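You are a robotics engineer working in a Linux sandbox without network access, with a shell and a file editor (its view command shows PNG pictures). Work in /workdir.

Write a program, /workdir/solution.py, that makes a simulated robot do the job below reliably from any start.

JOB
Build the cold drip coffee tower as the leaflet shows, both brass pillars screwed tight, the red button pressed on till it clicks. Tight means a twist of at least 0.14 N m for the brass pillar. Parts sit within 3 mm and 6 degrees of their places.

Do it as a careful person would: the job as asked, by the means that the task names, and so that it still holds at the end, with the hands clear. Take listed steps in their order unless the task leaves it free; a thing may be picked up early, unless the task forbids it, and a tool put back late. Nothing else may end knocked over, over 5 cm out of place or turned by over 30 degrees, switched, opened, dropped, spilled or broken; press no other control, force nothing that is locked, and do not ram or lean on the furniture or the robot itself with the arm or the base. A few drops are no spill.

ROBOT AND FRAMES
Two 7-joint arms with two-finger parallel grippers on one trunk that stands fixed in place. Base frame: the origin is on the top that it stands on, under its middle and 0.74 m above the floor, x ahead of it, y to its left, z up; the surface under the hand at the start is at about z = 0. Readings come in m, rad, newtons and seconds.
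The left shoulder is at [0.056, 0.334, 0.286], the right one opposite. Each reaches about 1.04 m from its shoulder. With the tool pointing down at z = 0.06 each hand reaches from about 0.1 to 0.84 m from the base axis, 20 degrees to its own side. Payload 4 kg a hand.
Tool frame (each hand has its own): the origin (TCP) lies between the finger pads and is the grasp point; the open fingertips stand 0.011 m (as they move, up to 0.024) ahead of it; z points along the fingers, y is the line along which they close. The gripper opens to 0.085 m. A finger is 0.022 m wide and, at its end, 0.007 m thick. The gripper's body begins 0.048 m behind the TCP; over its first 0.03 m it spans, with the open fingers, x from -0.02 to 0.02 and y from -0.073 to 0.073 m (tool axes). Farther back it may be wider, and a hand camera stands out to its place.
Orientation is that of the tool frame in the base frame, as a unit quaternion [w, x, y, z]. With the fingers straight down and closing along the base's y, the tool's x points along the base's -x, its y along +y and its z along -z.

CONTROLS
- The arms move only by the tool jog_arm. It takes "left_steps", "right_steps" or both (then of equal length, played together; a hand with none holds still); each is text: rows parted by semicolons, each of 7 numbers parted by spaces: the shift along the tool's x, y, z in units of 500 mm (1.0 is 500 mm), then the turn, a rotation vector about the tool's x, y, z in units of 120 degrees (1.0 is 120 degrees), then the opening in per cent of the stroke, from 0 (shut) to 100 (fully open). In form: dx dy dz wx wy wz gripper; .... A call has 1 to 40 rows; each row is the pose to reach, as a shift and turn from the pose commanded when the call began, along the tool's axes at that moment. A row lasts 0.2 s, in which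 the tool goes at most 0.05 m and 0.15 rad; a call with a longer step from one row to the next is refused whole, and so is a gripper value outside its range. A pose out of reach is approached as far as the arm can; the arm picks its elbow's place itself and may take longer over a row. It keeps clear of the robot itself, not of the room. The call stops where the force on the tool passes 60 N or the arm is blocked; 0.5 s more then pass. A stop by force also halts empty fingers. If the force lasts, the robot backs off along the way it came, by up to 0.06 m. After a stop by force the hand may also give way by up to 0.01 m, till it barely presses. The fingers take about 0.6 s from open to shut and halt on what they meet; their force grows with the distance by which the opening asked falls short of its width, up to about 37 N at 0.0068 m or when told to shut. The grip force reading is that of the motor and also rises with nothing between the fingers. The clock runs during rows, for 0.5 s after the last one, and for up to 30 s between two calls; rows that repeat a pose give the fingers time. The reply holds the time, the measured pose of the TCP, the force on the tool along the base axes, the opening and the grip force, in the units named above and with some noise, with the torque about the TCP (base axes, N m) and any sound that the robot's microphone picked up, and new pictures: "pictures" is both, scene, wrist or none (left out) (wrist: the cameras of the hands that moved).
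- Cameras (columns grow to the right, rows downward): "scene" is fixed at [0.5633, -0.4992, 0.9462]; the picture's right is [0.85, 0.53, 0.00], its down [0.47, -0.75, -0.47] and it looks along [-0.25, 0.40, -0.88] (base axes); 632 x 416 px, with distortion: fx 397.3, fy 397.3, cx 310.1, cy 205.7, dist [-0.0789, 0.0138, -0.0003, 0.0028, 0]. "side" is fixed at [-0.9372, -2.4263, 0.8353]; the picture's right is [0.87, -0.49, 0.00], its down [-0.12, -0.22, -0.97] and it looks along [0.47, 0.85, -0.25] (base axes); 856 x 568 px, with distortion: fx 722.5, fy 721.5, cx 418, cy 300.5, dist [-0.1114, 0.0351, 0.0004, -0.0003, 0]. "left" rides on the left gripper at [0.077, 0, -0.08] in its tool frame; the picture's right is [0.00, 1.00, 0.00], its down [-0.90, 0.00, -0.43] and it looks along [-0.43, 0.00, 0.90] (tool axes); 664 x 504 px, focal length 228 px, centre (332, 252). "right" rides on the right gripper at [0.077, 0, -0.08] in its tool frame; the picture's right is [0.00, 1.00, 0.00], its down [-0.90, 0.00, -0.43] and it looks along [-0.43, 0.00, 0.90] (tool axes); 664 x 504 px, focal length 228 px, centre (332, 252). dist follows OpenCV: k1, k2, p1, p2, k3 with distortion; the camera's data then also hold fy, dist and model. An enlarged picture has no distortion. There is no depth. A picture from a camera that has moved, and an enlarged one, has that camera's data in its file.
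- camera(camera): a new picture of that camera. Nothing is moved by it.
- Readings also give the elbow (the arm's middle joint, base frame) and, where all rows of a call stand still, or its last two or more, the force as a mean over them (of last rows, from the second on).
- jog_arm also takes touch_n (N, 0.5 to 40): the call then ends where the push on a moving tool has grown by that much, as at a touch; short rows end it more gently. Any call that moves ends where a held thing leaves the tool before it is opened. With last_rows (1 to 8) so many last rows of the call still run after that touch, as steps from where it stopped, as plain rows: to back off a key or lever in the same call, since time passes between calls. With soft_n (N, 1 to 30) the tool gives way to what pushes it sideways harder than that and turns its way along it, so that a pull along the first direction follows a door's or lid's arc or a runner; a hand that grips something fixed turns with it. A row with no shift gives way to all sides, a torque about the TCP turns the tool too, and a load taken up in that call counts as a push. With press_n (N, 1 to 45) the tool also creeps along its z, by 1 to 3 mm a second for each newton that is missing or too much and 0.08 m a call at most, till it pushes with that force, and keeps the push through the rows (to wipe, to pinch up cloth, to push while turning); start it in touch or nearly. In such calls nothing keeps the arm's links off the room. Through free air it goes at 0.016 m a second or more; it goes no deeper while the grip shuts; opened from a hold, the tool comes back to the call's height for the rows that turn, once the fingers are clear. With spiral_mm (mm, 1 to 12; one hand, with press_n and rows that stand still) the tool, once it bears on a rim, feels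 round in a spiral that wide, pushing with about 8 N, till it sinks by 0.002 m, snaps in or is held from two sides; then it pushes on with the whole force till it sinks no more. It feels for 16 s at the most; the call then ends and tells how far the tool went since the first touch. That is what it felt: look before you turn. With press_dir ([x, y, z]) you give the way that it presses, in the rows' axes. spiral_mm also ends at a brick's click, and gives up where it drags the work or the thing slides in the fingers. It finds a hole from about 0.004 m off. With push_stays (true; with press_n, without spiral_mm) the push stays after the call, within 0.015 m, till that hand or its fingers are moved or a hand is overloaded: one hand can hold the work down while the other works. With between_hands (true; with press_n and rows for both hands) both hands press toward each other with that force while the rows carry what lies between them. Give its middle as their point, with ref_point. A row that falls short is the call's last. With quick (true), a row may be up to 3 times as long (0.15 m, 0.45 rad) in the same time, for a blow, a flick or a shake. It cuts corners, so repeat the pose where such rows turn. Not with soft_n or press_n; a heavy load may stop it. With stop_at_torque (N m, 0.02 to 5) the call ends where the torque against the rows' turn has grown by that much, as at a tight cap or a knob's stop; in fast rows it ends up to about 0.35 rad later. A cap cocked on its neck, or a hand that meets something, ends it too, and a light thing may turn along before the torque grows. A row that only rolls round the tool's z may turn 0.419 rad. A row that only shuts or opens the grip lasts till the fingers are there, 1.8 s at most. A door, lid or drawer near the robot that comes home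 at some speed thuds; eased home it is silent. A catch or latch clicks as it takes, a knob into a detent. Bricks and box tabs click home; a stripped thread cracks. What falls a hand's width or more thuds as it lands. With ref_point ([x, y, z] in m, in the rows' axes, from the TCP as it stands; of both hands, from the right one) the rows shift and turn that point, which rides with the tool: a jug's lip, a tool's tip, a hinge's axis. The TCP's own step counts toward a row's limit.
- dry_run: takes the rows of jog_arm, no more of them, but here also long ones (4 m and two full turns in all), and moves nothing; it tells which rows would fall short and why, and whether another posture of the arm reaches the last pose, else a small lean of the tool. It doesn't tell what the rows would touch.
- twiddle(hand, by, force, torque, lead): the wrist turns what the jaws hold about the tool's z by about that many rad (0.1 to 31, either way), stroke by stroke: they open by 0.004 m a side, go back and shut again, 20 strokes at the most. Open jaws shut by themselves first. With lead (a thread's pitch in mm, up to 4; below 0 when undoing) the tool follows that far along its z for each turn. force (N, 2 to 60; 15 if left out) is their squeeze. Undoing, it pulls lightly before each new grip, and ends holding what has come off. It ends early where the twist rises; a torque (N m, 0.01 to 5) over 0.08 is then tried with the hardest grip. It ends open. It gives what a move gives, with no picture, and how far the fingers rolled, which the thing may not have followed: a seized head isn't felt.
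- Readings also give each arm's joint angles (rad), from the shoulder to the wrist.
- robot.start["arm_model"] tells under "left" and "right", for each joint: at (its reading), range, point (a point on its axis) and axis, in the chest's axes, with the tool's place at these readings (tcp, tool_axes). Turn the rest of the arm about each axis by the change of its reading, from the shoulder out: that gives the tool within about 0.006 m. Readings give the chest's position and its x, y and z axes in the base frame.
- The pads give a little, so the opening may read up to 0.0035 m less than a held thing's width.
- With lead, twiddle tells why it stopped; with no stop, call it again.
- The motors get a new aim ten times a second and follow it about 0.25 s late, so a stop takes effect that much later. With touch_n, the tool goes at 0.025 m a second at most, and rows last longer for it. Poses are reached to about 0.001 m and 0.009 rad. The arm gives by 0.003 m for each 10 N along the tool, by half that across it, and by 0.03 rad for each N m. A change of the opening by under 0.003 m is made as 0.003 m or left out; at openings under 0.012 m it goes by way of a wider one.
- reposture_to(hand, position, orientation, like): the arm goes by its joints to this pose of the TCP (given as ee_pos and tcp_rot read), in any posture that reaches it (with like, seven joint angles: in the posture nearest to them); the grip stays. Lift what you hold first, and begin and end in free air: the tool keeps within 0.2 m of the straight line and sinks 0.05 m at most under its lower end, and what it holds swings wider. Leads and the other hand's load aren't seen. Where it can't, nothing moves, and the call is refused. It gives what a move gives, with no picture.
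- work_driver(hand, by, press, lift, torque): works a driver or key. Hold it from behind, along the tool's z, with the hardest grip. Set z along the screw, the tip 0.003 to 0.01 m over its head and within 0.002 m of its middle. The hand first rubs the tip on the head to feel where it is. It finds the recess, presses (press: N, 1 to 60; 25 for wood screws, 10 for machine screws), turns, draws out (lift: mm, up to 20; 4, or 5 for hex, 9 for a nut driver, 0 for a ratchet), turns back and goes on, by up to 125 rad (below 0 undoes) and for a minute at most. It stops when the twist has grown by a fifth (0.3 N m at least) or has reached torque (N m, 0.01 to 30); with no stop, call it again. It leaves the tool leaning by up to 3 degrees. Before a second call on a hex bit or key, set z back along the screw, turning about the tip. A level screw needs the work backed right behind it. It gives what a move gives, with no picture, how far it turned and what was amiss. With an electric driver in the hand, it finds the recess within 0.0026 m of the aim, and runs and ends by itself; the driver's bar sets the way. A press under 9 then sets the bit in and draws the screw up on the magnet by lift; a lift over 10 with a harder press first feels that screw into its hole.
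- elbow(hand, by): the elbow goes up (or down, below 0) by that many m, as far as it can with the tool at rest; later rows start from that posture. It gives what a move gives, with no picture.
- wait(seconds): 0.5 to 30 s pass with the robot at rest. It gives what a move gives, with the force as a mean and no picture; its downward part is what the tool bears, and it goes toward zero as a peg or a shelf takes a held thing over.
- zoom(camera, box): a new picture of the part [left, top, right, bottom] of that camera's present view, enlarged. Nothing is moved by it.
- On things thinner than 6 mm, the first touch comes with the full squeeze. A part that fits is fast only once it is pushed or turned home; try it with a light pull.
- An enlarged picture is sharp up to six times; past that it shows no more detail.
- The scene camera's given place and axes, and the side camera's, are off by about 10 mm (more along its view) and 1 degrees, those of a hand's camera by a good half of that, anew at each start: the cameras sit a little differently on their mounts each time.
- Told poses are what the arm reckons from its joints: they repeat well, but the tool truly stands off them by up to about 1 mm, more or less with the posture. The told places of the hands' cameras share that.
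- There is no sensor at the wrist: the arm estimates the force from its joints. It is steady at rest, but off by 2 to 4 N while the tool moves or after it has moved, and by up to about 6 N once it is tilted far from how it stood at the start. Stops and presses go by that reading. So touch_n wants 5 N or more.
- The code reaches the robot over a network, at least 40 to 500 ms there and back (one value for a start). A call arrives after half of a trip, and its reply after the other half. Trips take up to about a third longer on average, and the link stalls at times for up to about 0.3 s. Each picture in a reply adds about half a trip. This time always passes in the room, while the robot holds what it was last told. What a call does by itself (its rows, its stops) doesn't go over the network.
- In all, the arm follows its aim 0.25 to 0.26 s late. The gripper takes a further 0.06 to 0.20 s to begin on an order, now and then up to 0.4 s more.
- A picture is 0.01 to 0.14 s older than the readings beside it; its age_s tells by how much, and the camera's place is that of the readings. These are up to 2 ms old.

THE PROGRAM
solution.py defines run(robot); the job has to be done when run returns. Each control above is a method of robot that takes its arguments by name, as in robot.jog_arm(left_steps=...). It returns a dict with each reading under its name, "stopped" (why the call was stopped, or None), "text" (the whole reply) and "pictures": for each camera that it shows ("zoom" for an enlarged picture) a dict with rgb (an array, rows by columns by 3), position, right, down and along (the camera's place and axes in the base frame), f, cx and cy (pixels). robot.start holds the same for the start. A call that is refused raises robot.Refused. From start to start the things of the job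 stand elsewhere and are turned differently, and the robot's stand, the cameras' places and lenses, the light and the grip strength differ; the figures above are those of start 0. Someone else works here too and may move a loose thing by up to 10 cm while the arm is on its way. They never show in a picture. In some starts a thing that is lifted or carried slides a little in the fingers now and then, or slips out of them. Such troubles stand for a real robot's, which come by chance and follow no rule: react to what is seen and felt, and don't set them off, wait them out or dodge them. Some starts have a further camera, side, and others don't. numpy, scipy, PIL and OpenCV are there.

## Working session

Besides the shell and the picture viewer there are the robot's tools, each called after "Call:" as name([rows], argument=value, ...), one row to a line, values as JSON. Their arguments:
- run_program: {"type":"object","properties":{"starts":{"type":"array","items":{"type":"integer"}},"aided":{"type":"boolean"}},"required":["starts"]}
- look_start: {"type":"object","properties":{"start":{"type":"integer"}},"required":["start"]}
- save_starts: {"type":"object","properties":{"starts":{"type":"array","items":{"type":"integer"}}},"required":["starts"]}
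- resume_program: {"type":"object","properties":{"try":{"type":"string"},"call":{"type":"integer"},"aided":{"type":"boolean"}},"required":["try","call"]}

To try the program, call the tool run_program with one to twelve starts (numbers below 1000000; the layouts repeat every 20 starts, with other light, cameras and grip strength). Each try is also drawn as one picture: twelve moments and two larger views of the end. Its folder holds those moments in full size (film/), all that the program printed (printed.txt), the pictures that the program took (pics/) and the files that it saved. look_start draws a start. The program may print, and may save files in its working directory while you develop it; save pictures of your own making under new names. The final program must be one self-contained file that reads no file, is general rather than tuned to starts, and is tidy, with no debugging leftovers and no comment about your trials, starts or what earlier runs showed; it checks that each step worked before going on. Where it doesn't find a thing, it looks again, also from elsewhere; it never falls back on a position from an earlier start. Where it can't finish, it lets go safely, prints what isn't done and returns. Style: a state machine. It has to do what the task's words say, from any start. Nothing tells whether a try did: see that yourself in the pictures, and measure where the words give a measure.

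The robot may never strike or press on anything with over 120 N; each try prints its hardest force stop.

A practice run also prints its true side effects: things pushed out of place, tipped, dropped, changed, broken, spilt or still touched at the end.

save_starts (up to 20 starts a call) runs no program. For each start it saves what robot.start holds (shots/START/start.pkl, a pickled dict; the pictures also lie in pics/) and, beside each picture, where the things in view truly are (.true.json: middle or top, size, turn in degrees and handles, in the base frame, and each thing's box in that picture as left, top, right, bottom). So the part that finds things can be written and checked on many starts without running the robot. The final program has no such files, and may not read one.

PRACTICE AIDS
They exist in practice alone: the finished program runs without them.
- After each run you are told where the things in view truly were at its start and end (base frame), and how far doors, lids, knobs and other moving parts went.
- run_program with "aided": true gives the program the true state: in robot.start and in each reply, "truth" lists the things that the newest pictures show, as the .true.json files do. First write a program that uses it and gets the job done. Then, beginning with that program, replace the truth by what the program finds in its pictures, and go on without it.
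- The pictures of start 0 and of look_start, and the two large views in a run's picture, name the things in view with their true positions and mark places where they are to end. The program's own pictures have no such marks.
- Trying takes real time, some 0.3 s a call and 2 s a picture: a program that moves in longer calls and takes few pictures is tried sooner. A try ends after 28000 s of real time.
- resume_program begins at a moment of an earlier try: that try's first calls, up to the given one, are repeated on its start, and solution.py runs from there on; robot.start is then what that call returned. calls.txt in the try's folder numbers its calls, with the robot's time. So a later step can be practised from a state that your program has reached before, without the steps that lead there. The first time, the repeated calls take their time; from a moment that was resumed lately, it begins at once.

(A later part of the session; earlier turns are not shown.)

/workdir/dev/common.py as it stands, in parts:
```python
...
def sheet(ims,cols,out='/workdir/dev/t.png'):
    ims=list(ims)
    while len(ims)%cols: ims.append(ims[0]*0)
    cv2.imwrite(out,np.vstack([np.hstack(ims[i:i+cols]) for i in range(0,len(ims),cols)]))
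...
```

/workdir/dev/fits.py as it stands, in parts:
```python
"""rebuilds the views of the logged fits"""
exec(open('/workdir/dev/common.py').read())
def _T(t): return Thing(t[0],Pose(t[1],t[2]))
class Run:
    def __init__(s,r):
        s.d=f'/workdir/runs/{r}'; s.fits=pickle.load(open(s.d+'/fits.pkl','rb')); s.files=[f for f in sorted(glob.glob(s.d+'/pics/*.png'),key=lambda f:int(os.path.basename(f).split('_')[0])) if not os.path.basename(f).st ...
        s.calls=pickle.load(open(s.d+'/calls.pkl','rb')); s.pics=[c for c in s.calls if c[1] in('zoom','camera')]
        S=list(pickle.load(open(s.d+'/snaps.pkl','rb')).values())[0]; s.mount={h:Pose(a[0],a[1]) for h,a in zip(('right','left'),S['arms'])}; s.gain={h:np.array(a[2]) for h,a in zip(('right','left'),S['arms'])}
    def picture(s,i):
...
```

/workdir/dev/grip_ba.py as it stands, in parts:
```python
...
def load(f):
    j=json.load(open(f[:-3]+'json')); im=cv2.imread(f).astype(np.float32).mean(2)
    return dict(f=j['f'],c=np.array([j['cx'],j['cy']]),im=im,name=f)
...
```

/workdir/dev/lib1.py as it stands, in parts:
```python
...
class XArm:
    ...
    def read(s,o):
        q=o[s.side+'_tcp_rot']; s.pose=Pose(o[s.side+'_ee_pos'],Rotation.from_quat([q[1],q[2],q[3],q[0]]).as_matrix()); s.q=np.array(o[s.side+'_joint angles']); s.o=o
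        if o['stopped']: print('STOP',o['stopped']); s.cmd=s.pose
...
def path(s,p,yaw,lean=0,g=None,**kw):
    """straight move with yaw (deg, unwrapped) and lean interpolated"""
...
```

```bash
cd /workdir; ls runs/027_start91/f4[789]*; ls runs/027_start92/f48*; python3 dev/grid.py dev/t.png 2 1600 runs/027_start91/f479* runs/027_start91/f481* runs/027_start91/f490* runs/027_start91/f498* runs/027_start92/f481* runs/027_start92/f483*; cat src/c_sparts.py
```

```text
runs/027_start91/f476_inspect_lid115.jpg
runs/027_start91/f476_side_view_deck114.jpg
runs/027_start91/f479_refind_button116.jpg
runs/027_start91/f481_measure_part_button117.jpg
runs/027_start91/f486_load_button.jpg
runs/027_start91/f488_load_button.jpg
runs/027_start91/f489_track_tower_deck118.jpg
runs/027_start91/f490_measure_mate_rod119.jpg
runs/027_start91/f495_load_button.jpg
runs/027_start91/f495_side_view_deck120.jpg
runs/027_start91/f498_load_button.jpg
runs/027_start92/f481_refind_button119.jpg
runs/027_start92/f483_measure_part_button120.jpg
runs/027_start92/f486_refind_button121.jpg
runs/027_start92/f488_measure_part_button122.jpg


SPAN = 58
SHAPES = {
    "leaflet": Shape(Slab(297, 420, 1)),
    "mat": Shape(Slab(230, 290, 8)),
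    "socket": Shape(Lathe(0, 0, 11.5, 0, 11.5, 24, 3, 24, 3, 1, 0, 1)),
    "stand": Shape(Lathe(0, 0, 11.5, 0, 11.5, 24, 2.65, 24, 2.65, 83.3, 1.45, 85, 0, 85)),
    "ring": Shape(Lathe(0, 0, 14.1, 0, 14.1, 12, 5.4, 12, 5.4, 1, 0, 1)),
    "base": Shape(Slab(156.8, 88, 18), Lathe(35, 18, 33.5, 18, 33.5, 20.3, 30.4, 20.3, 30.4, 18, 29, 18),
                  *[Lathe(10, 18, 8.9, 18, 8.9, 99.5, 8.3, 100, 4, 100, 4, 119.2, 3, 121, 0, 121, at=x)
                    for x in (-SPAN, SPAN)]),
    "coaster": Shape(Lathe(0, 0, 28.2, 0, 29, 0.8, 29, 9, 26, 9, 25.5, 6.2, 0, 6.2)),
    "carafe": Shape(Lathe(0, 0, 23.6, 0, 24.6, 1, 24.6, 4.5, 28, 10, 28, 36.4, 21.5, 49, 21.5, 56, 19, 56, 19, 50,
                          25.5, 37, 25.5, 9, 22.7, 4, 0, 4), clear=True),
    "collar": Shape(Lathe(12, 0, 16.5, 0, 17.9, 1.4, 17.9, 6, 23, 6, 23, 14, 6.9, 14, 6.9, 0, 12, 0)),
    "deck": Shape(Slab(152, 60, 8, [(0, 21.2), (-SPAN, 4.5), (SPAN, 4.5)])),
    "pillar": Shape(Lathe(0, 18, 4.35, 18, 4.35, 0, 9, 0, 9, 65.8, 8, 66.8, 4, 66.8, 4, 86, 3.1, 87, 0, 87)),
    "chamber": Shape(Lathe(0, 0, 18.8, 0, 20.5, 2, 20.5, 14, 26, 14, 26, 18, 21, 18, 21, 52, 18.5, 52, 18.5, 4,
                           0, 4), clear=True),
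    "filter": Shape(Lathe(0, 0, 16, 0, 17, 1, 17, 4, 2.45, 4, 2.45, 32, 5, 32, 6, 33, 6, 43, 4.8, 44, 0, 44)),
    "spreader": Shape(Lathe(0, 5, 13.5, 5, 13.5, 0, 16.3, 0, 17.8, 1.5, 17.8, 6, 23, 6, 23, 13, 22, 14, 0, 14)),
    "finial": Shape(Lathe(0, 14, 4.35, 14, 4.35, 0, 8.5, 0, 9, 0.5, 9, 13.6, 8, 19, 3, 23, 0, 23)),
    "seat": Shape(Lathe(0, 0, 3, 0, 5, 2, 5, 12, 19.5, 12, 20.7, 13.3, 20.7, 22.2, 27, 22.2, 27, 26.2, 10, 26.2,
                        10, 39, 8.8, 40, 4.2, 40, 3.2, 38.5, 3.2, 20, 0, 20)),
    "rod": Shape(Lathe(0, 0, 1.45, 0, 2.65, 1.4, 2.65, 83.3, 1.45, 85, 0, 85)),
    "tank": Shape(Lathe(20, 0, 27, 0, 29, 2, 29, 46, 26.9, 46, 26.9, 4, 10.8, 4, 10.8, 0, 20, 0), clear=True),
    "lid": Shape(Lathe(12, 6, 22, 6, 22, 0, 24.8, 0, 25.9, 1.4, 25.9, 7, 29, 7, 29, 10.4, 9.8, 10.4, 9.8, 20.4,
                       4.4, 20.4, 3.4, 19.4, 3.4, 7, 4.4, 6, 12, 6)),
    "button": Shape(Lathe(0, 10, 2.9, 10, 2.9, 0, 8, 0, 8, 8.7, 7, 10, 8, 11.2, 8, 14, 6, 16, 0, 16)),
}

# Each kind's colour (lightness, red against green, green against blue) in the shade and in the sheen,
# and how far it may stray from the line between them.
GREY = (0.065, 0.02)
BLACK = (4.15, *GREY), (4.5, *GREY), (0.22, 0.05, 0.04)
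WALNUT = (4.4, 0.232, 0.125), (4.95, 0.185, 0.06), (0.18, 0.045, 0.025)
WOOD = (4.7, 0.215, 0.16), (5.0, 0.215, 0.155), (0.3, 0.04, 0.035)
COLOURS = {
    "leaflet": ((5.3, 0.08, 0.04), (5.5, 0.08, 0.04), (0.2, 0.04, 0.04)),
    "mat": ((4.9, *GREY), (5.1, *GREY), (0.25, 0.04, 0.03)),
    "socket": ((4.65, *GREY), (5.0, *GREY), (0.25, 0.04, 0.03)),
    "stand": ((4.65, *GREY), (5.0, *GREY), (0.25, 0.04, 0.03)),
    "ring": ((4.75, *GREY), (5.1, *GREY), (0.25, 0.04, 0.03)),
    "base": ((4.35, *GREY), (4.7, *GREY), (0.2, 0.04, 0.035)),
    "coaster": ((4.9, 0.275, 0.22), (5.2, 0.265, 0.21), (0.25, 0.04, 0.03)),
    "carafe": ((4.85, 0.07, 0.06), (5.15, 0.07, 0.06), (0.25, 0.07, 0.05)),
    "collar": ((4.65, 0.68, 0.175), (5.0, 0.68, 0.175), (0.3, 0.14, 0.07)),
    "deck": WALNUT,
    "pillar": ((4.45, 0.2, 0.28), (4.85, 0.25, 0.42), (0.4, 0.07, 0.09)),
    "chamber": ((4.45, 0.37, 0.25), (4.75, 0.37, 0.25), (0.25, 0.1, 0.08)),
    "filter": ((4.9, *GREY), (5.4, *GREY), (0.35, 0.05, 0.04)),
    "spreader": ((5.45, 0.078, 0.035), (5.6, 0.078, 0.035), (0.2, 0.05, 0.04)),
    "finial": BLACK,
    "seat": BLACK,
    "rod": ((4.6, 0.085, 0.045), (5.2, 0.07, 0.03), (0.3, 0.06, 0.05)),
    "tank": ((4.5, -0.1, -0.045), (4.85, -0.1, -0.045), (0.3, 0.1, 0.06)),
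    "lid": WALNUT,
    "button": ((4.4, 0.64, 0.04), (4.75, 0.6, 0.04), (0.35, 0.2, 0.07)),
}
```

View /workdir/dev/t.png

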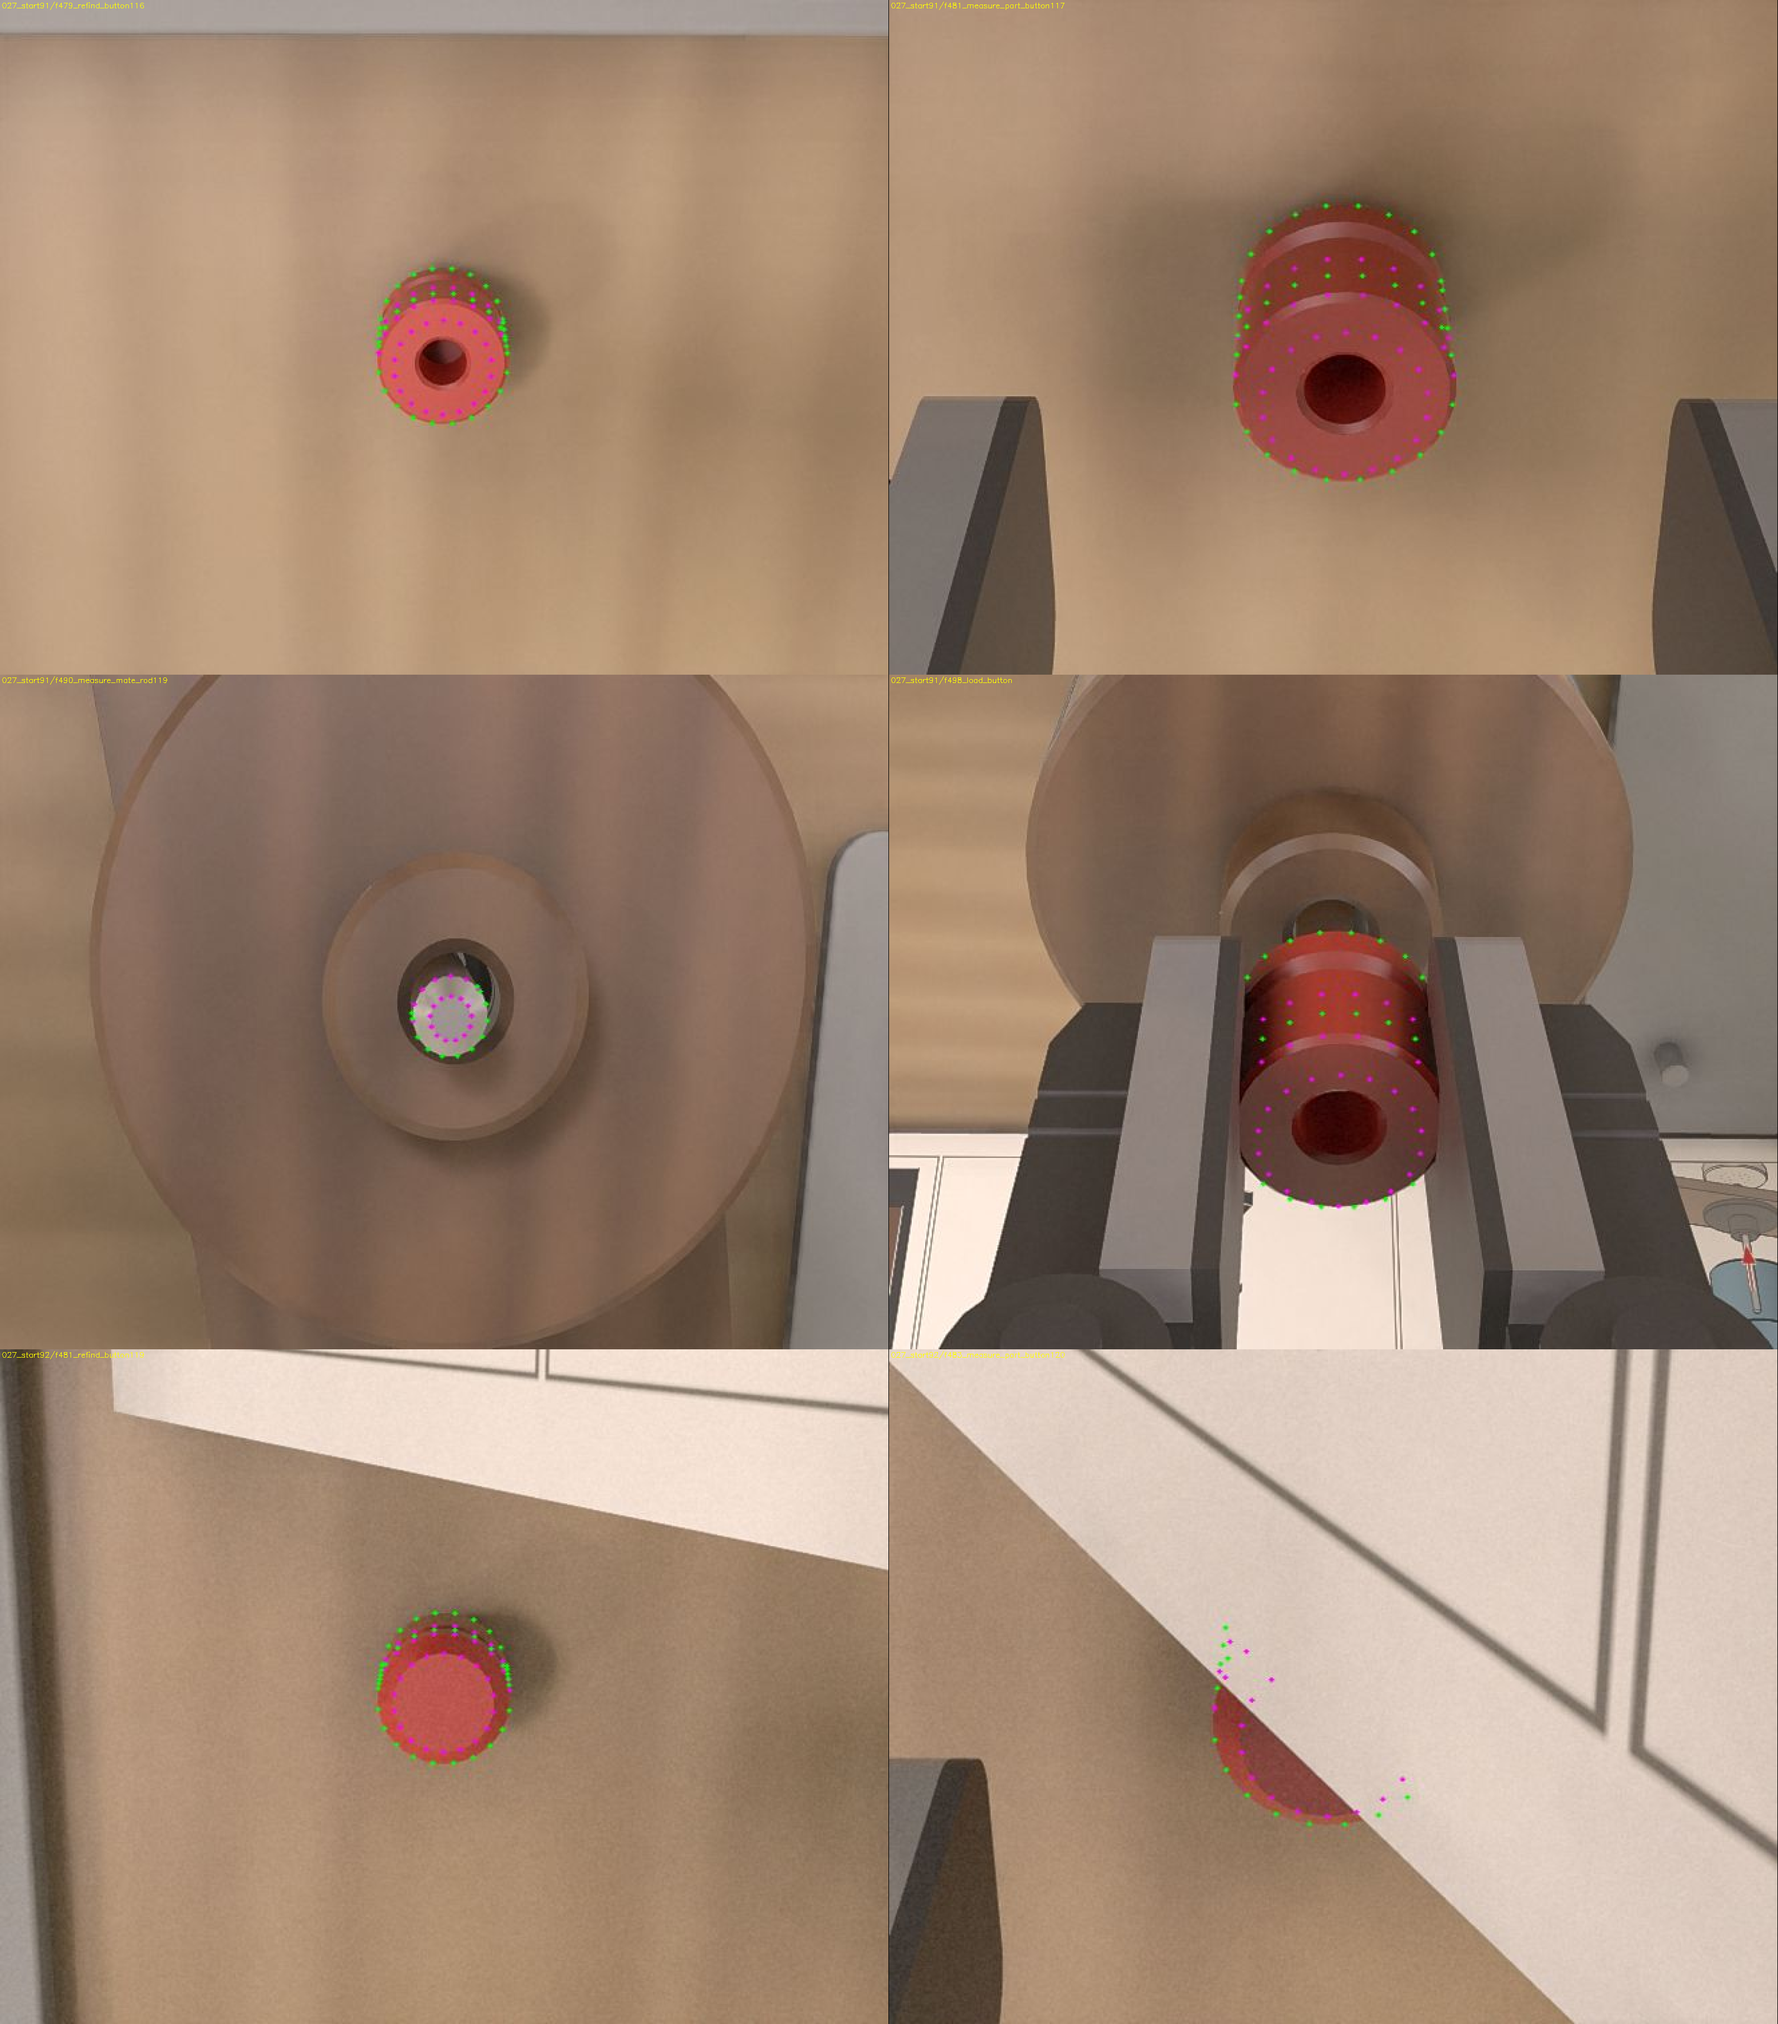

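```bash
cd /workdir; grep -n "button\|leaflet" runs/027_start91/log.txt | head -5; grep -n "button\|leaflet" runs/027_start92/log.txt | head -5; grep -n "search button" runs/020_start51/log.txt runs/023_start71/log.txt runs/021_start52/log.txt runs/023_start72/log.txt; ls runs/027_start91/ | grep -v "^f[0-9]"; ls runs/027_start91/pics | head -30; ls runs/027_start91/film
```

```text
5:  search leaflet 0.67 leaflet[579.   49.3 127.4] lean[-49.6   0. ] yaw -0.0 [3s]
22:  search button 0.78 button[ 345.6 -396.8    1.8] lean[0. 0.] [2s]
479:== approach button right #476 t1087.0 real2683 cpu104 mb302
481:locate button right #477 t1094.6 real2694 cpu105 mb302
482:  fit#479 refind button[ 345.9 -397.1    0. ] lean[0. 0.] d[ 0.3 -0.3  0. ] tool-d[-0.3  0.3 -0. ] ev[0.68]
4:  search leaflet 0.75 leaflet[588.2  49.3 128.6] lean[-49.6  -0.3] yaw 0.4 [7s]
21:  search button 0.64 button[ 553.4 -192.6    0.5] lean[0. 0.] [0s]
495:== approach button left #477 t967.0 real2375 cpu116 mb304
497:locate button right #479 t978.2 real2389 cpu117 mb304
498:  fit#481 refind button[ 553.2 -192.7    0. ] lean[0. 0.] d[-0.2 -0.2  0. ] tool-d[-0.2 -0.2 -0. ] ev[0.72]
runs/020_start51/log.txt:21:  search button 0.76 button[ 346.4 -396.5    1.7] lean[0. 0.] [1s]
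runs/023_start71/log.txt:21:  search button 0.73 button[ 345.6 -397.7    0.1] lean[0. 0.] [2s]
runs/021_start52/log.txt:22:  search button 0.69 button[ 554.4 -192.2   -0.2] lean[0. 0.] [1s]
runs/023_start72/log.txt:21:  search button 0.69 button[ 552.6 -193.3    0. ] lean[0. 0.] [1s]
calls.pkl
calls.txt
film
film.png
fits.pkl
log.txt
pics
printed.txt
snaps.pkl
solution.py
000_left.json
000_left.png
000_right.json
000_right.png
000_scene.json
000_scene.png
000_side.json
000_side.png
001_right.json
001_right.png
002_zoom.json
002_zoom.png
004_left.json
004_left.png
005_zoom.json
005_zoom.png
010_right.json
010_right.png
011_zoom.json
011_zoom.png
014_right.json
014_right.png
015_zoom.json
015_zoom.png
018_right.json
018_right.png
019_zoom.json
019_zoom.png
021_right.json
021_right.png
00_0s.png
01_37s.png
02_103s.png
03_155s.png
04_218s.png
05_370s.png
06_677s.png
07_924s.png
08_1218s.png
09_1435s.png
10_1693s.png
11_1896s.png
```

View /workdir/runs/027_start92/film.png

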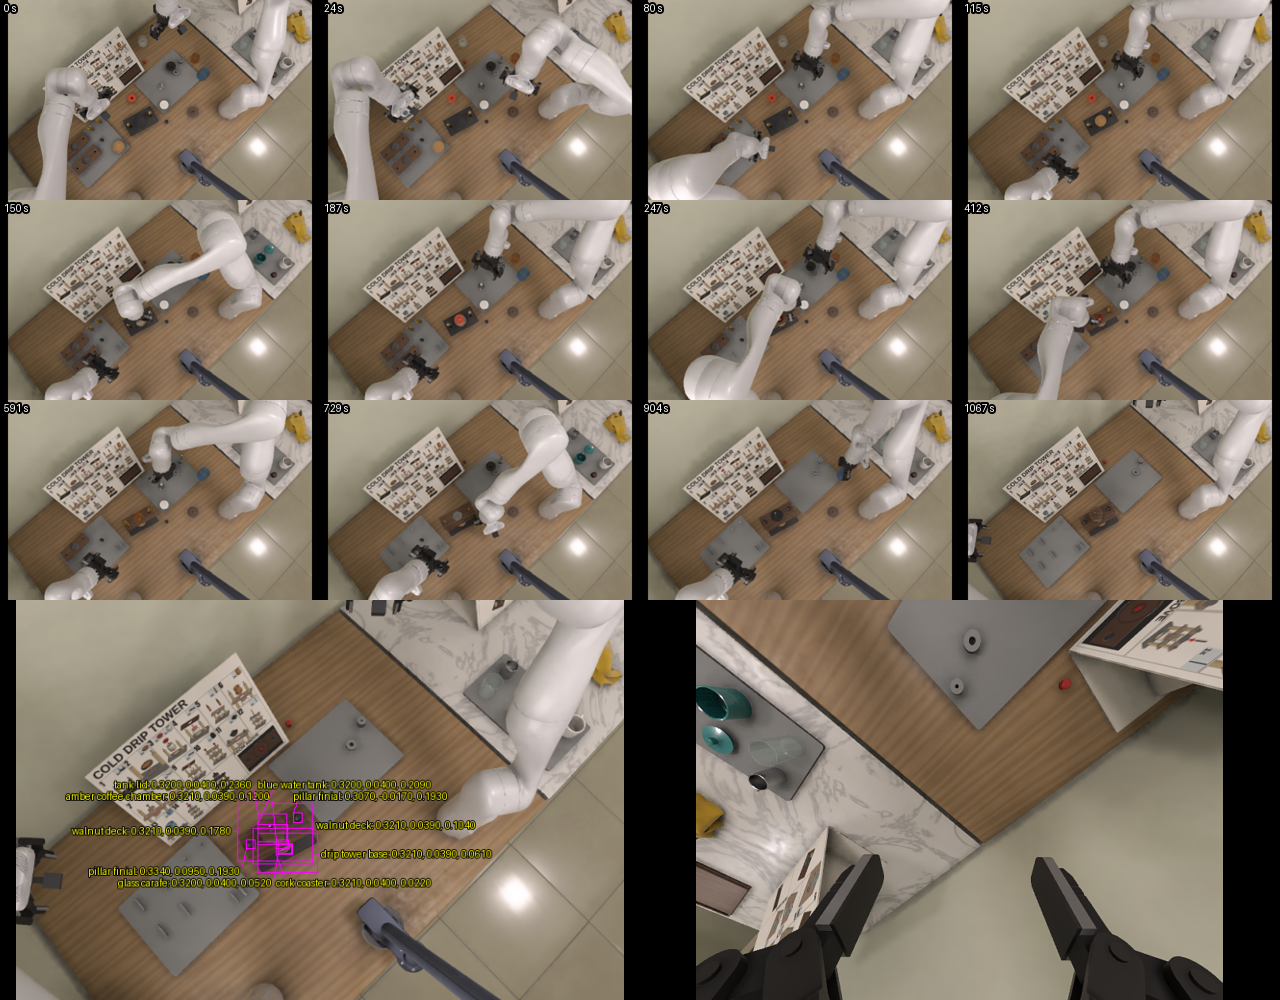

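```bash
cd /workdir; cat dev/fits.py; cat > /tmp/b1.py <<'E'
exec(open('/workdir/dev/common.py').read())
runs={}
for r in sorted(glob.glob('/workdir/runs/02[01237]_start*'))+[f'/workdir/runs/019_start{i}' for i in(2,5,9,16)]:
    if os.path.exists(r+'/snaps.pkl'): runs[int(r.split('start')[1])%20]=r
ims=[]
for l in range(20):
    r=runs[l]; S=list(pickle.load(open(r+'/snaps.pkl','rb')).values())[0]
    b=[t for t in S['loose'] if t[0]=='button'][0]; p=np.array(b[1])+[0,0,.008]
    best=None
    for f in sorted(glob.glob(r+'/pics/0*_zoom.json')):
        if int(os.path.basename(f)[:3])>S['call']: continue
        j=json.load(open(f)); rt=np.cross(j['down'],j['along']); d=p-np.array(j['position']); z=d@j['along']
        u,v=j['cx']+j['f']*(d@rt)/z,j['cy']+j['f']*(d@j['down'])/z
        if z>0 and 20<u<640 and 20<v<400:
            sc=j['f']/z
            if best is None or sc>best[0]: best=(sc,f,u,v)
    if best is None: ims.append(np.zeros((200,200,3),np.uint8)); continue
    sc,f,u,v=best; im=cv2.imread(f[:-4]+'png'); h=.018*sc
    M=np.array([[100/h,0,100-u*100/h],[0,100/h,100-v*100/h]]); im=cv2.warpAffine(im,M,(200,200),flags=cv2.INTER_CUBIC)
    cv2.putText(im,f'{l} {os.path.basename(r)}',(2,12),0,.45,(0,255,255)); ims.append(im)
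sheet(ims,5)
E
python3 /tmp/b1.py
```

```text
"""rebuilds the views of the logged fits"""
exec(open('/workdir/dev/common.py').read())
def _T(t): return Thing(t[0],Pose(t[1],t[2]))
class Run:
    def __init__(s,r):
        s.d=f'/workdir/runs/{r}'; s.fits=pickle.load(open(s.d+'/fits.pkl','rb')); s.files=[f for f in sorted(glob.glob(s.d+'/pics/*.png'),key=lambda f:int(os.path.basename(f).split('_')[0])) if not os.path.basename(f).startswith('000_')]
        s.calls=pickle.load(open(s.d+'/calls.pkl','rb')); s.pics=[c for c in s.calls if c[1] in('zoom','camera')]
        S=list(pickle.load(open(s.d+'/snaps.pkl','rb')).values())[0]; s.mount={h:Pose(a[0],a[1]) for h,a in zip(('right','left'),S['arms'])}; s.gain={h:np.array(a[2]) for h,a in zip(('right','left'),S['arms'])}
    def picture(s,i):
        c=s.pics[i]; p=dict(list(c[3]['pictures'].values())[0]); p['rgb']=cv2.imread(s.files[i])[:,:,::-1]; return p,c[2]['camera']
    def view(s,v):
        p,side=s.picture(v[0]); w=View(p,gain=v[3]); w.camera=Pose(v[1],v[2]); f=cv2.imdecode(np.frombuffer(v[4],np.uint8),-1)/np.float32(1e4); w.free=np.where(f>5.9,np.float32(FAR),f); w.side=side; w.gain=v[3]; return w
    def each(s,who):
        for f in s.fits:
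            if f['who'] in who: yield f,_T(f['thing']),_T(f['out']),[s.view(v) for v in f['views']],[_T(t) for t in f['others']]
```

View /workdir/dev/t.png

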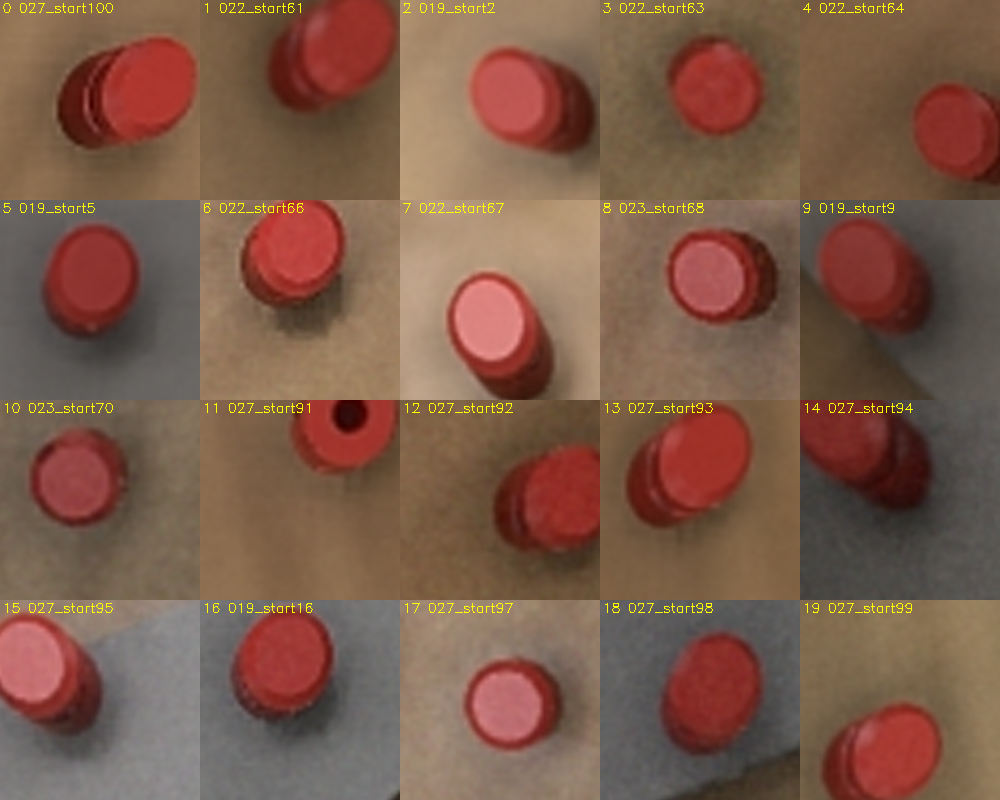

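```bash
cd /workdir; cat src/e_fit.py src/f_search.py
```

```text
# ------------------------------------------------------------- fitting shapes

SIZE_ERROR = 0.4 * MM


class Thing:
    """A shape at a pose."""

    def __init__(self, kind, pose):
        self.kind, self.shape, self.pose = kind, SHAPES[kind], pose

    @property
    def middle(self):
        return self.pose.apply(self.shape.middle)

    @property
    def bottom(self):
        return self.pose.apply(self.shape.points)[:, 2].min()

    @property
    def top(self):
        return self.pose.apply(self.shape.points)[:, 2].max()

    def at(self, pose):
        return Thing(self.kind, pose)

    def covers(self, points, eye):
        """Which of the points this thing hides from the eye."""
        rays, middle = eye - points, self.middle - points
        along = np.clip(np.sum(middle * rays, axis=1) / np.sum(rays * rays, axis=1), 0, 1)
        near = norm(middle - along[:, None] * rays) < self.shape.size
        if near.any():
            near[near] = self.shape.blocks(self.pose.local(points[near]), self.pose.local(eye))
        return near


def in_sight(view, points, others):
    """For each point: 1 in plain sight, less behind glass, 0 where it is hidden or out of the picture."""
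    sight = 1.0 * (view.shows(view.project(points)) & ~view.hides(points))
    for other in others:
        sight[other.covers(points, view.camera.p)] *= 0.2 * other.shape.clear
    return sight


def seen_edges(view, thing, others=(), focus=None):
    """The thing's edges that the view should show, in the thing's frame: points, tangents, weights.

    A focus is a point of the thing and a radius; edges beyond it are left out.
    """
    points, tangents, outward, weights = thing.shape.edges(thing.pose.local(view.camera.p))
    weights = weights * in_sight(view, thing.pose.apply(points + 0.3 * MM * outward), others)
    if focus:
        weights = weights * (norm(points - focus[0]) < focus[1])
    return points[weights > 0], tangents[weights > 0], weights[weights > 0]


def snap(thing, views, leeway, others, focus):
    """The shift (in units of the leeway) at which the thing's edges show best, and the step of that search."""
    spans = np.maximum(norm(leeway[:3, :3].T), 1e-9)
    step = max(spans.max() / 5, 0.4 * MM)
    grid = np.meshgrid(*[np.arange(-int(2.2 * span / step), int(2.2 * span / step) + 1) * step / span for span in spans])
    grid = np.stack(grid, axis=-1).reshape(-1, 3)
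    score = -0.008 * np.sum(grid ** 2, axis=1)
    for view in views:
        points, tangents, weights = (some(rows, 150) for rows in seen_edges(view, thing, others, focus))
        if len(points) > 3:
            points = thing.pose.apply(points)
            normals = image_normals(view, points, tangents @ thing.pose.R.T)[1]
            tensor = view.edge_tensor(max(1, 0.5 * step / view.pixel_size(points[0])))
            responses = [edge_response(tensor, view.project(points + shifts[:, None]), normals) @ weights
                         for shifts in np.array_split(grid @ leeway[:3, :3].T, 1 + len(grid) // 500)]
            score += np.concatenate(responses) / (weights.sum() + 10)
    return grid[np.argmax(score)], step


def fit(thing, views, leeway, others=(), focus=None):
    """The thing, moved so that its edges lie on those of the pictures.

    The leeway's columns are the moves (shift, then turn about its middle) that its pose is likely off by.
    The thing may also look a little larger or smaller than its shape says.
    """
    def placed(amounts):
        change = leeway @ amounts
        return thing.at(thing.pose.turned(change[3:], thing.middle).moved(change[:3]))

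    shift, step = snap(thing, views, leeway, others, focus)
    moved = np.append(shift, np.zeros(3))
    pixels = [view.pixel_size(thing.middle) for view in views]
    finest = max(1.3 * min(pixels), 0.3 * MM)
    widest = max(1.5 * step, thing.shape.size * norm(leeway[3:].T).max(), finest)
    for width in np.append(np.geomspace(widest, finest, 4), finest):
        A, b, now = np.eye(7), np.append(-moved, 0), placed(moved)
        pull = b.copy()
        for view, pixel in zip(views, pixels):
            points, tangents, weights = seen_edges(view, now, others, focus)
            if len(points) < 4:
                continue
            points, span = now.pose.apply(points), max(width / pixel, 1.3)
            uv, normals = image_normals(view, points, tangents @ now.pose.R.T)
            found, plain = find_edges(view, uv, normals, span)
            J, swelling = edge_jacobian(view, points, normals, now.middle), points - points.mean(axis=0)
            J = np.column_stack([J @ leeway, np.sum(J[:, :3] * swelling, axis=1) * SIZE_ERROR / norm(swelling).mean()])
            noise = np.hypot(0.5 * span, 0.3 * MM / pixel) * np.sqrt(1 + weights @ plain / 40)
            change = np.zeros(7)
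            for _ in range(3):
                trust = weights * plain / (1 + ((found - J @ change) / (0.4 * span)) ** 2) / noise ** 2
                here = J.T @ (J * trust[:, None]), J.T @ (trust * found)
                change = np.linalg.solve(np.eye(7) + here[0], here[1] + pull)
            A, b = A + here[0], b + here[1]
        moved = moved + np.linalg.solve(A, b)[:6]
    return placed(moved)


def leeway_of(shift, tilt=0.0, spin=0.0, axes=np.eye(3), lever=np.zeros(3)):
    """The leeway of a pose: shifts (m) along the axes, turns (rad) about the first two and the third.

    The lever leads from the point about which the thing turns to its middle.
    """
    leeway = np.kron(np.eye(2), axes) * np.concatenate([np.broadcast_to(shift, 3), np.broadcast_to(tilt, 2), [spin]])
    leeway[:3, 3:] = np.cross(leeway[3:, 3:].T, lever).T
    return leeway


# ------------------------------------------------------------ finding things

SUPPORTS = ("mat", "socket", "ring")
BOARD_TILTS = [*(EX * roll for roll in np.radians(np.arange(-40, 41, 10))), *(EY * pitch for pitch in (-0.12, 0.12))]
ROBOT_FEET = np.array([(0.06, 0.33), (0, 0), (0.06, -0.33)])


def nearest_views(views, thing, count):
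    """The views that show the thing largest."""
    views = [view for view in views if view.camera.local(thing.middle)[2] > 0.03 and view.shows(
        view.project(thing.middle), -thing.shape.size / view.pixel_size(thing.middle))]
    return sorted(views, key=lambda view: norm(view.camera.p - thing.middle) / view.f
                  * (1 + view.hides(thing.middle) + ~view.shows(view.project(thing.middle))))[:count]


def likeliest(found):
    """The best of some pairs of a thing and its evidence."""
    return max(found, key=lambda each: each[1], default=(None, 0))


def merit(edges, colour, seen):
    return edges * np.sqrt(np.clip(colour / 0.6, 0, 1)) * np.minimum(seen / 0.55, 1)


def evidence(thing, views, others=(), focus=None):
    """How surely (0 to 1) the views show the thing where it is thought to be, by its edges and colour."""
    edges, colours, seen = 0.0, [], [1e-6]
    for view in views:
        eye = thing.pose.local(view.camera.p)
        points, _, _, weights = thing.shape.edges(eye)
        whole = weights[norm(points - focus[0]) < focus[1]].sum() if focus else weights.sum()
        points, tangents, weights = seen_edges(view, thing, others, focus)
        if len(points) > 3:
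            uv, normals = image_normals(view, thing.pose.apply(points), tangents @ thing.pose.R.T)
            tensor = view.edge_tensor(max(1, 0.3 * MM / view.pixel_size(thing.middle)))
            edges += edge_response(tensor, uv[None], normals)[0] @ weights / whole
            seen.append(weights.sum() / whole)
        skin = thing.pose.apply(thing.shape.skin(eye))
        skin = skin[in_sight(view, skin, others) > 0.5]
        if len(skin):
            colours.extend(likeness(sample(view.tones, view.project(skin)[None])[0], COLOURS[thing.kind]))
    return merit(edges / sum(seen), np.mean(colours or [0.3]), max(seen))


class Search:
    """Looks in some views for a thing of one kind, among the things that are known already.

    A fallen thing may lie any way up. With a level it rests at that height, else on the table or a mat.
    """

    def __init__(self, kind, views, others, fallen=False, level=None):
        self.kind, self.shape, self.views, self.others = kind, SHAPES[kind], views, others
        self.fallen, self.level = fallen, level
        self.step = float(np.clip(0.1 * self.shape.radius + 0.0015, 0.002, 0.012))
        blocks = [block for other in others if other.kind not in SUPPORTS
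                  for block in map(other.pose.apply, other.shape.clouds) if block[:, 2].max() > (level or 0) + 3 * MM]
        self.maps = {}
        for view in views:
            unexplained = np.float32((view.free == FAR) & (view.depth_before(blocks) == FAR))
            unexplained = cv2.erode(unexplained, np.ones((5, 5)))
            unexplained[[0, -1]], unexplained[:, [0, -1]] = 0, 0
            self.maps[view] = np.uint8(255 * cv2.merge([unexplained, unexplained * likeness(view.tones, COLOURS[kind])]))

    def best(self, low, high):
        """The likeliest thing between two corners of the table, and its evidence."""
        return likeliest(each for each in map(self.near, self._guesses(low, high)) if self._vacant(each[0].middle))

    def _attitudes(self, tilted):
        """The ways in which the thing may be turned."""
        if not self.shape.round:
            spins = np.radians([-3, 0, 3] if self.kind in ("leaflet", "mat") else np.arange(0, 180, 7.5))
            return [turn(UP * spin) @ turn(-EY * np.pi / 3 * (self.kind == "leaflet")) for spin in spins]
        tilts = [(0.0, 1)] + [(0.28, 8), (0.52, 12)][:(tilted and self.shape.radius > 0.02) * (1 + self.fallen)]
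        if self.fallen:
            tilts += [(tilt, 1 + int(np.sin(tilt) * 450 * self.shape.size + 8 * (tilt < 3)))
                      for tilt in self.shape.fallen_tilts()]
        return [turn(heading(angle) * tilt) for tilt, count in tilts for angle in 2 * np.pi * np.arange(count) / count]

    def _guesses(self, low, high):
        """The few places where a coarse scan makes the thing likeliest."""
        grid = ground_grid(low, high, self.step)
        colour = np.zeros(grid.shape[:2] + (2,), np.float32)
        for view in self.views:
            for height in (0.2, 0.6):
                uv = view.project(grid + UP * ((self.level or 0.006) + height * self.shape.height))
                colour += sample(self.maps[view], uv) / np.float32(255)
        colour = cv2.blur(colour[:, :, 1] / (colour[:, :, 0] + 0.5), (3, 3))
        likely = (cv2.dilate(np.uint8(colour > 0.15), np.ones((7, 7))) > 0) & self._vacant(grid)
        scored = []
        for i, j in np.ndindex(*-(-np.array(likely.shape) // 16)):
            tile = np.s_[16 * i:16 * i + 16, 16 * j:16 * j + 16]
            if likely[tile].any():
                scored += [self._scan(axes, grid[tile][likely[tile]], self.step, 3) for axes in self._attitudes(False)]
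        guesses = []
        for thing, _ in sorted(scored, key=lambda each: -each[1]):
            if len(guesses) < 4 and all(norm(thing.middle - other.middle) > 4 * self.step for other in guesses):
                guesses.append(thing)
        return guesses

    def near(self, guess):
        """The guess after a finer scan and a fit, and its evidence."""
        near = ground_grid((-3 * self.step,) * 2, (3 * self.step,) * 2, self.step / 2).reshape(-1, 3)
        if self.shape.round:
            attitudes, rests, spins = self._attitudes(True), [guess.pose.R] * (guess.pose.tilt > 0.5), (-8, -4, 4, 8)
        else:
            rests = [turn(UP * guess.pose.yaw) @ turn(tilt) for tilt in BOARD_TILTS] if self.fallen else [guess.pose.R]
            attitudes, spins = [], (-4, -2, 0, 2, 4)
        attitudes += [turn(UP * spin) @ rest for spin in np.radians(spins) for rest in rests]
        scored = [self._scan(axes, near + guess.middle * [1, 1, 0], self.step / 2, 4) for axes in attitudes]
        found = []
        for thing, _ in sorted(scored, key=lambda each: 1.6 * self._oddness(each[0]) - each[1])[:2 + 2 * self.fallen]:
            views, free = nearest_views(self.views, thing, 4), self.fallen or self._oddness(thing) > 0
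            leeway = leeway_of([self.step / 2, self.step / 2, 0.004 if free else 0.001], 0.1 * free,
                               0.03 * (not self.shape.round))
            seen = fit(thing, views, leeway, self.others)
            found.append((seen, evidence(seen, views, self.others) - self._oddness(thing)))
        return likeliest(found)

    def _oddness(self, thing):
        """What is taken off the evidence for a thing that doesn't stand upright, and more if it is on its head."""
        return (self.shape.round or self.fallen) * (0.03 * (thing.pose.tilt > 0.01) + 0.1 * (thing.pose.tilt > 3))

    def _scan(self, axes, places, step, view_count):
        """The best of the places (of its middle, seen from above) for the thing turned that way, and its merit."""
        thing = Thing(self.kind, Pose(-axes @ self.shape.middle, axes))
        level = self.level or support_height(self.others, places, self.kind)[:, None]
        shifts = places + UP * (level - thing.bottom)
        centre = shifts.mean(axis=0)
        edges, seen, colour = 0.0, [np.full(len(shifts), 1e-6)], np.zeros((len(shifts), 2))
        for view in nearest_views(self.views, thing.at(thing.pose.moved(centre)), view_count):
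            eye = thing.pose.local(view.camera.p - centre)
            points, tangents, _, weights = (some(rows, 90) for rows in self.shape.edges(eye))
            points, skin = thing.pose.apply(points), thing.pose.apply(some(self.shape.skin(eye), 20))
            normals = image_normals(view, points + centre, tangents @ axes.T)[1]
            uv = view.project(np.concatenate([points, skin]) + shifts[:, None])
            shown = sample(self.maps[view], uv) / np.float32(255)
            weights = shown[:, :len(points), 0] * weights / weights.sum()
            tensor = view.edge_tensor(max(1, 0.5 * step / view.pixel_size(centre)))
            edges += np.sum(edge_response(tensor, uv[:, :len(points)], normals) * weights, axis=1)
            seen.append(weights.sum(axis=1))
            colour += shown[:, len(points):].sum(axis=1)
        merits = merit(edges / sum(seen), colour[:, 1] / (colour[:, 0] + 1), np.max(seen, axis=0))
        return thing.at(thing.pose.moved(shifts[np.argmax(merits)])), merits.max()

    def _vacant(self, places):
        """Whether the thing's middle can be at each of the places, for all the other things."""
        vacant = np.all(norm(places[..., None, :2] - ROBOT_FEET) > 0.055, axis=-1) | (self.kind in ("leaflet", "mat"))
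        for other in self.others:
            if self.level and (other.top < self.level + MM or other.kind == "base"):
                continue
            if other.kind == self.kind or other.kind not in SUPPORTS and other.pose.tilt < 0.5:
                vacant &= other.shape.outside(other.pose.local(places)) > min(0.3 * self.shape.radius, 0.02)
        return vacant


def support_height(things, places, kind):
    """The height at which a thing of that kind rests at each of the places."""
    height = np.zeros(len(places))
    for mat in things:
        if mat.kind == "mat" != kind:
            on_it = np.all(np.abs(mat.pose.local(places))[:, :2] < mat.shape.bodies[0].half[:2], axis=1)
            height[on_it] = mat.shape.height + 0.008 * (kind in ("coaster", "deck"))
    return height


def table_bounds(views):
    """The corners of the wooden top."""
    grid = ground_grid((-0.06, -0.8), (0.9, 0.9), 0.01)
    wooden, seen = np.zeros((2,) + grid.shape[:2])
    for view in views:
        uv = view.project(grid)
        shown = view.shows(uv) & ~view.hides(grid)
        wooden, seen = wooden + shown * likeness(sample(view.tones, uv), WOOD), seen + shown
    wooden = cv2.morphologyEx(np.uint8(wooden > 0.35 * seen + 0.01), cv2.MORPH_OPEN, np.ones((3, 3))) > 0
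    x, y = grid[wooden.sum(axis=1) > 10, 0, 0], grid[0, wooden.sum(axis=0) > 10, 1]
    return np.array([x.min(), y.min()]), np.array([x.max(), y.max()])
```

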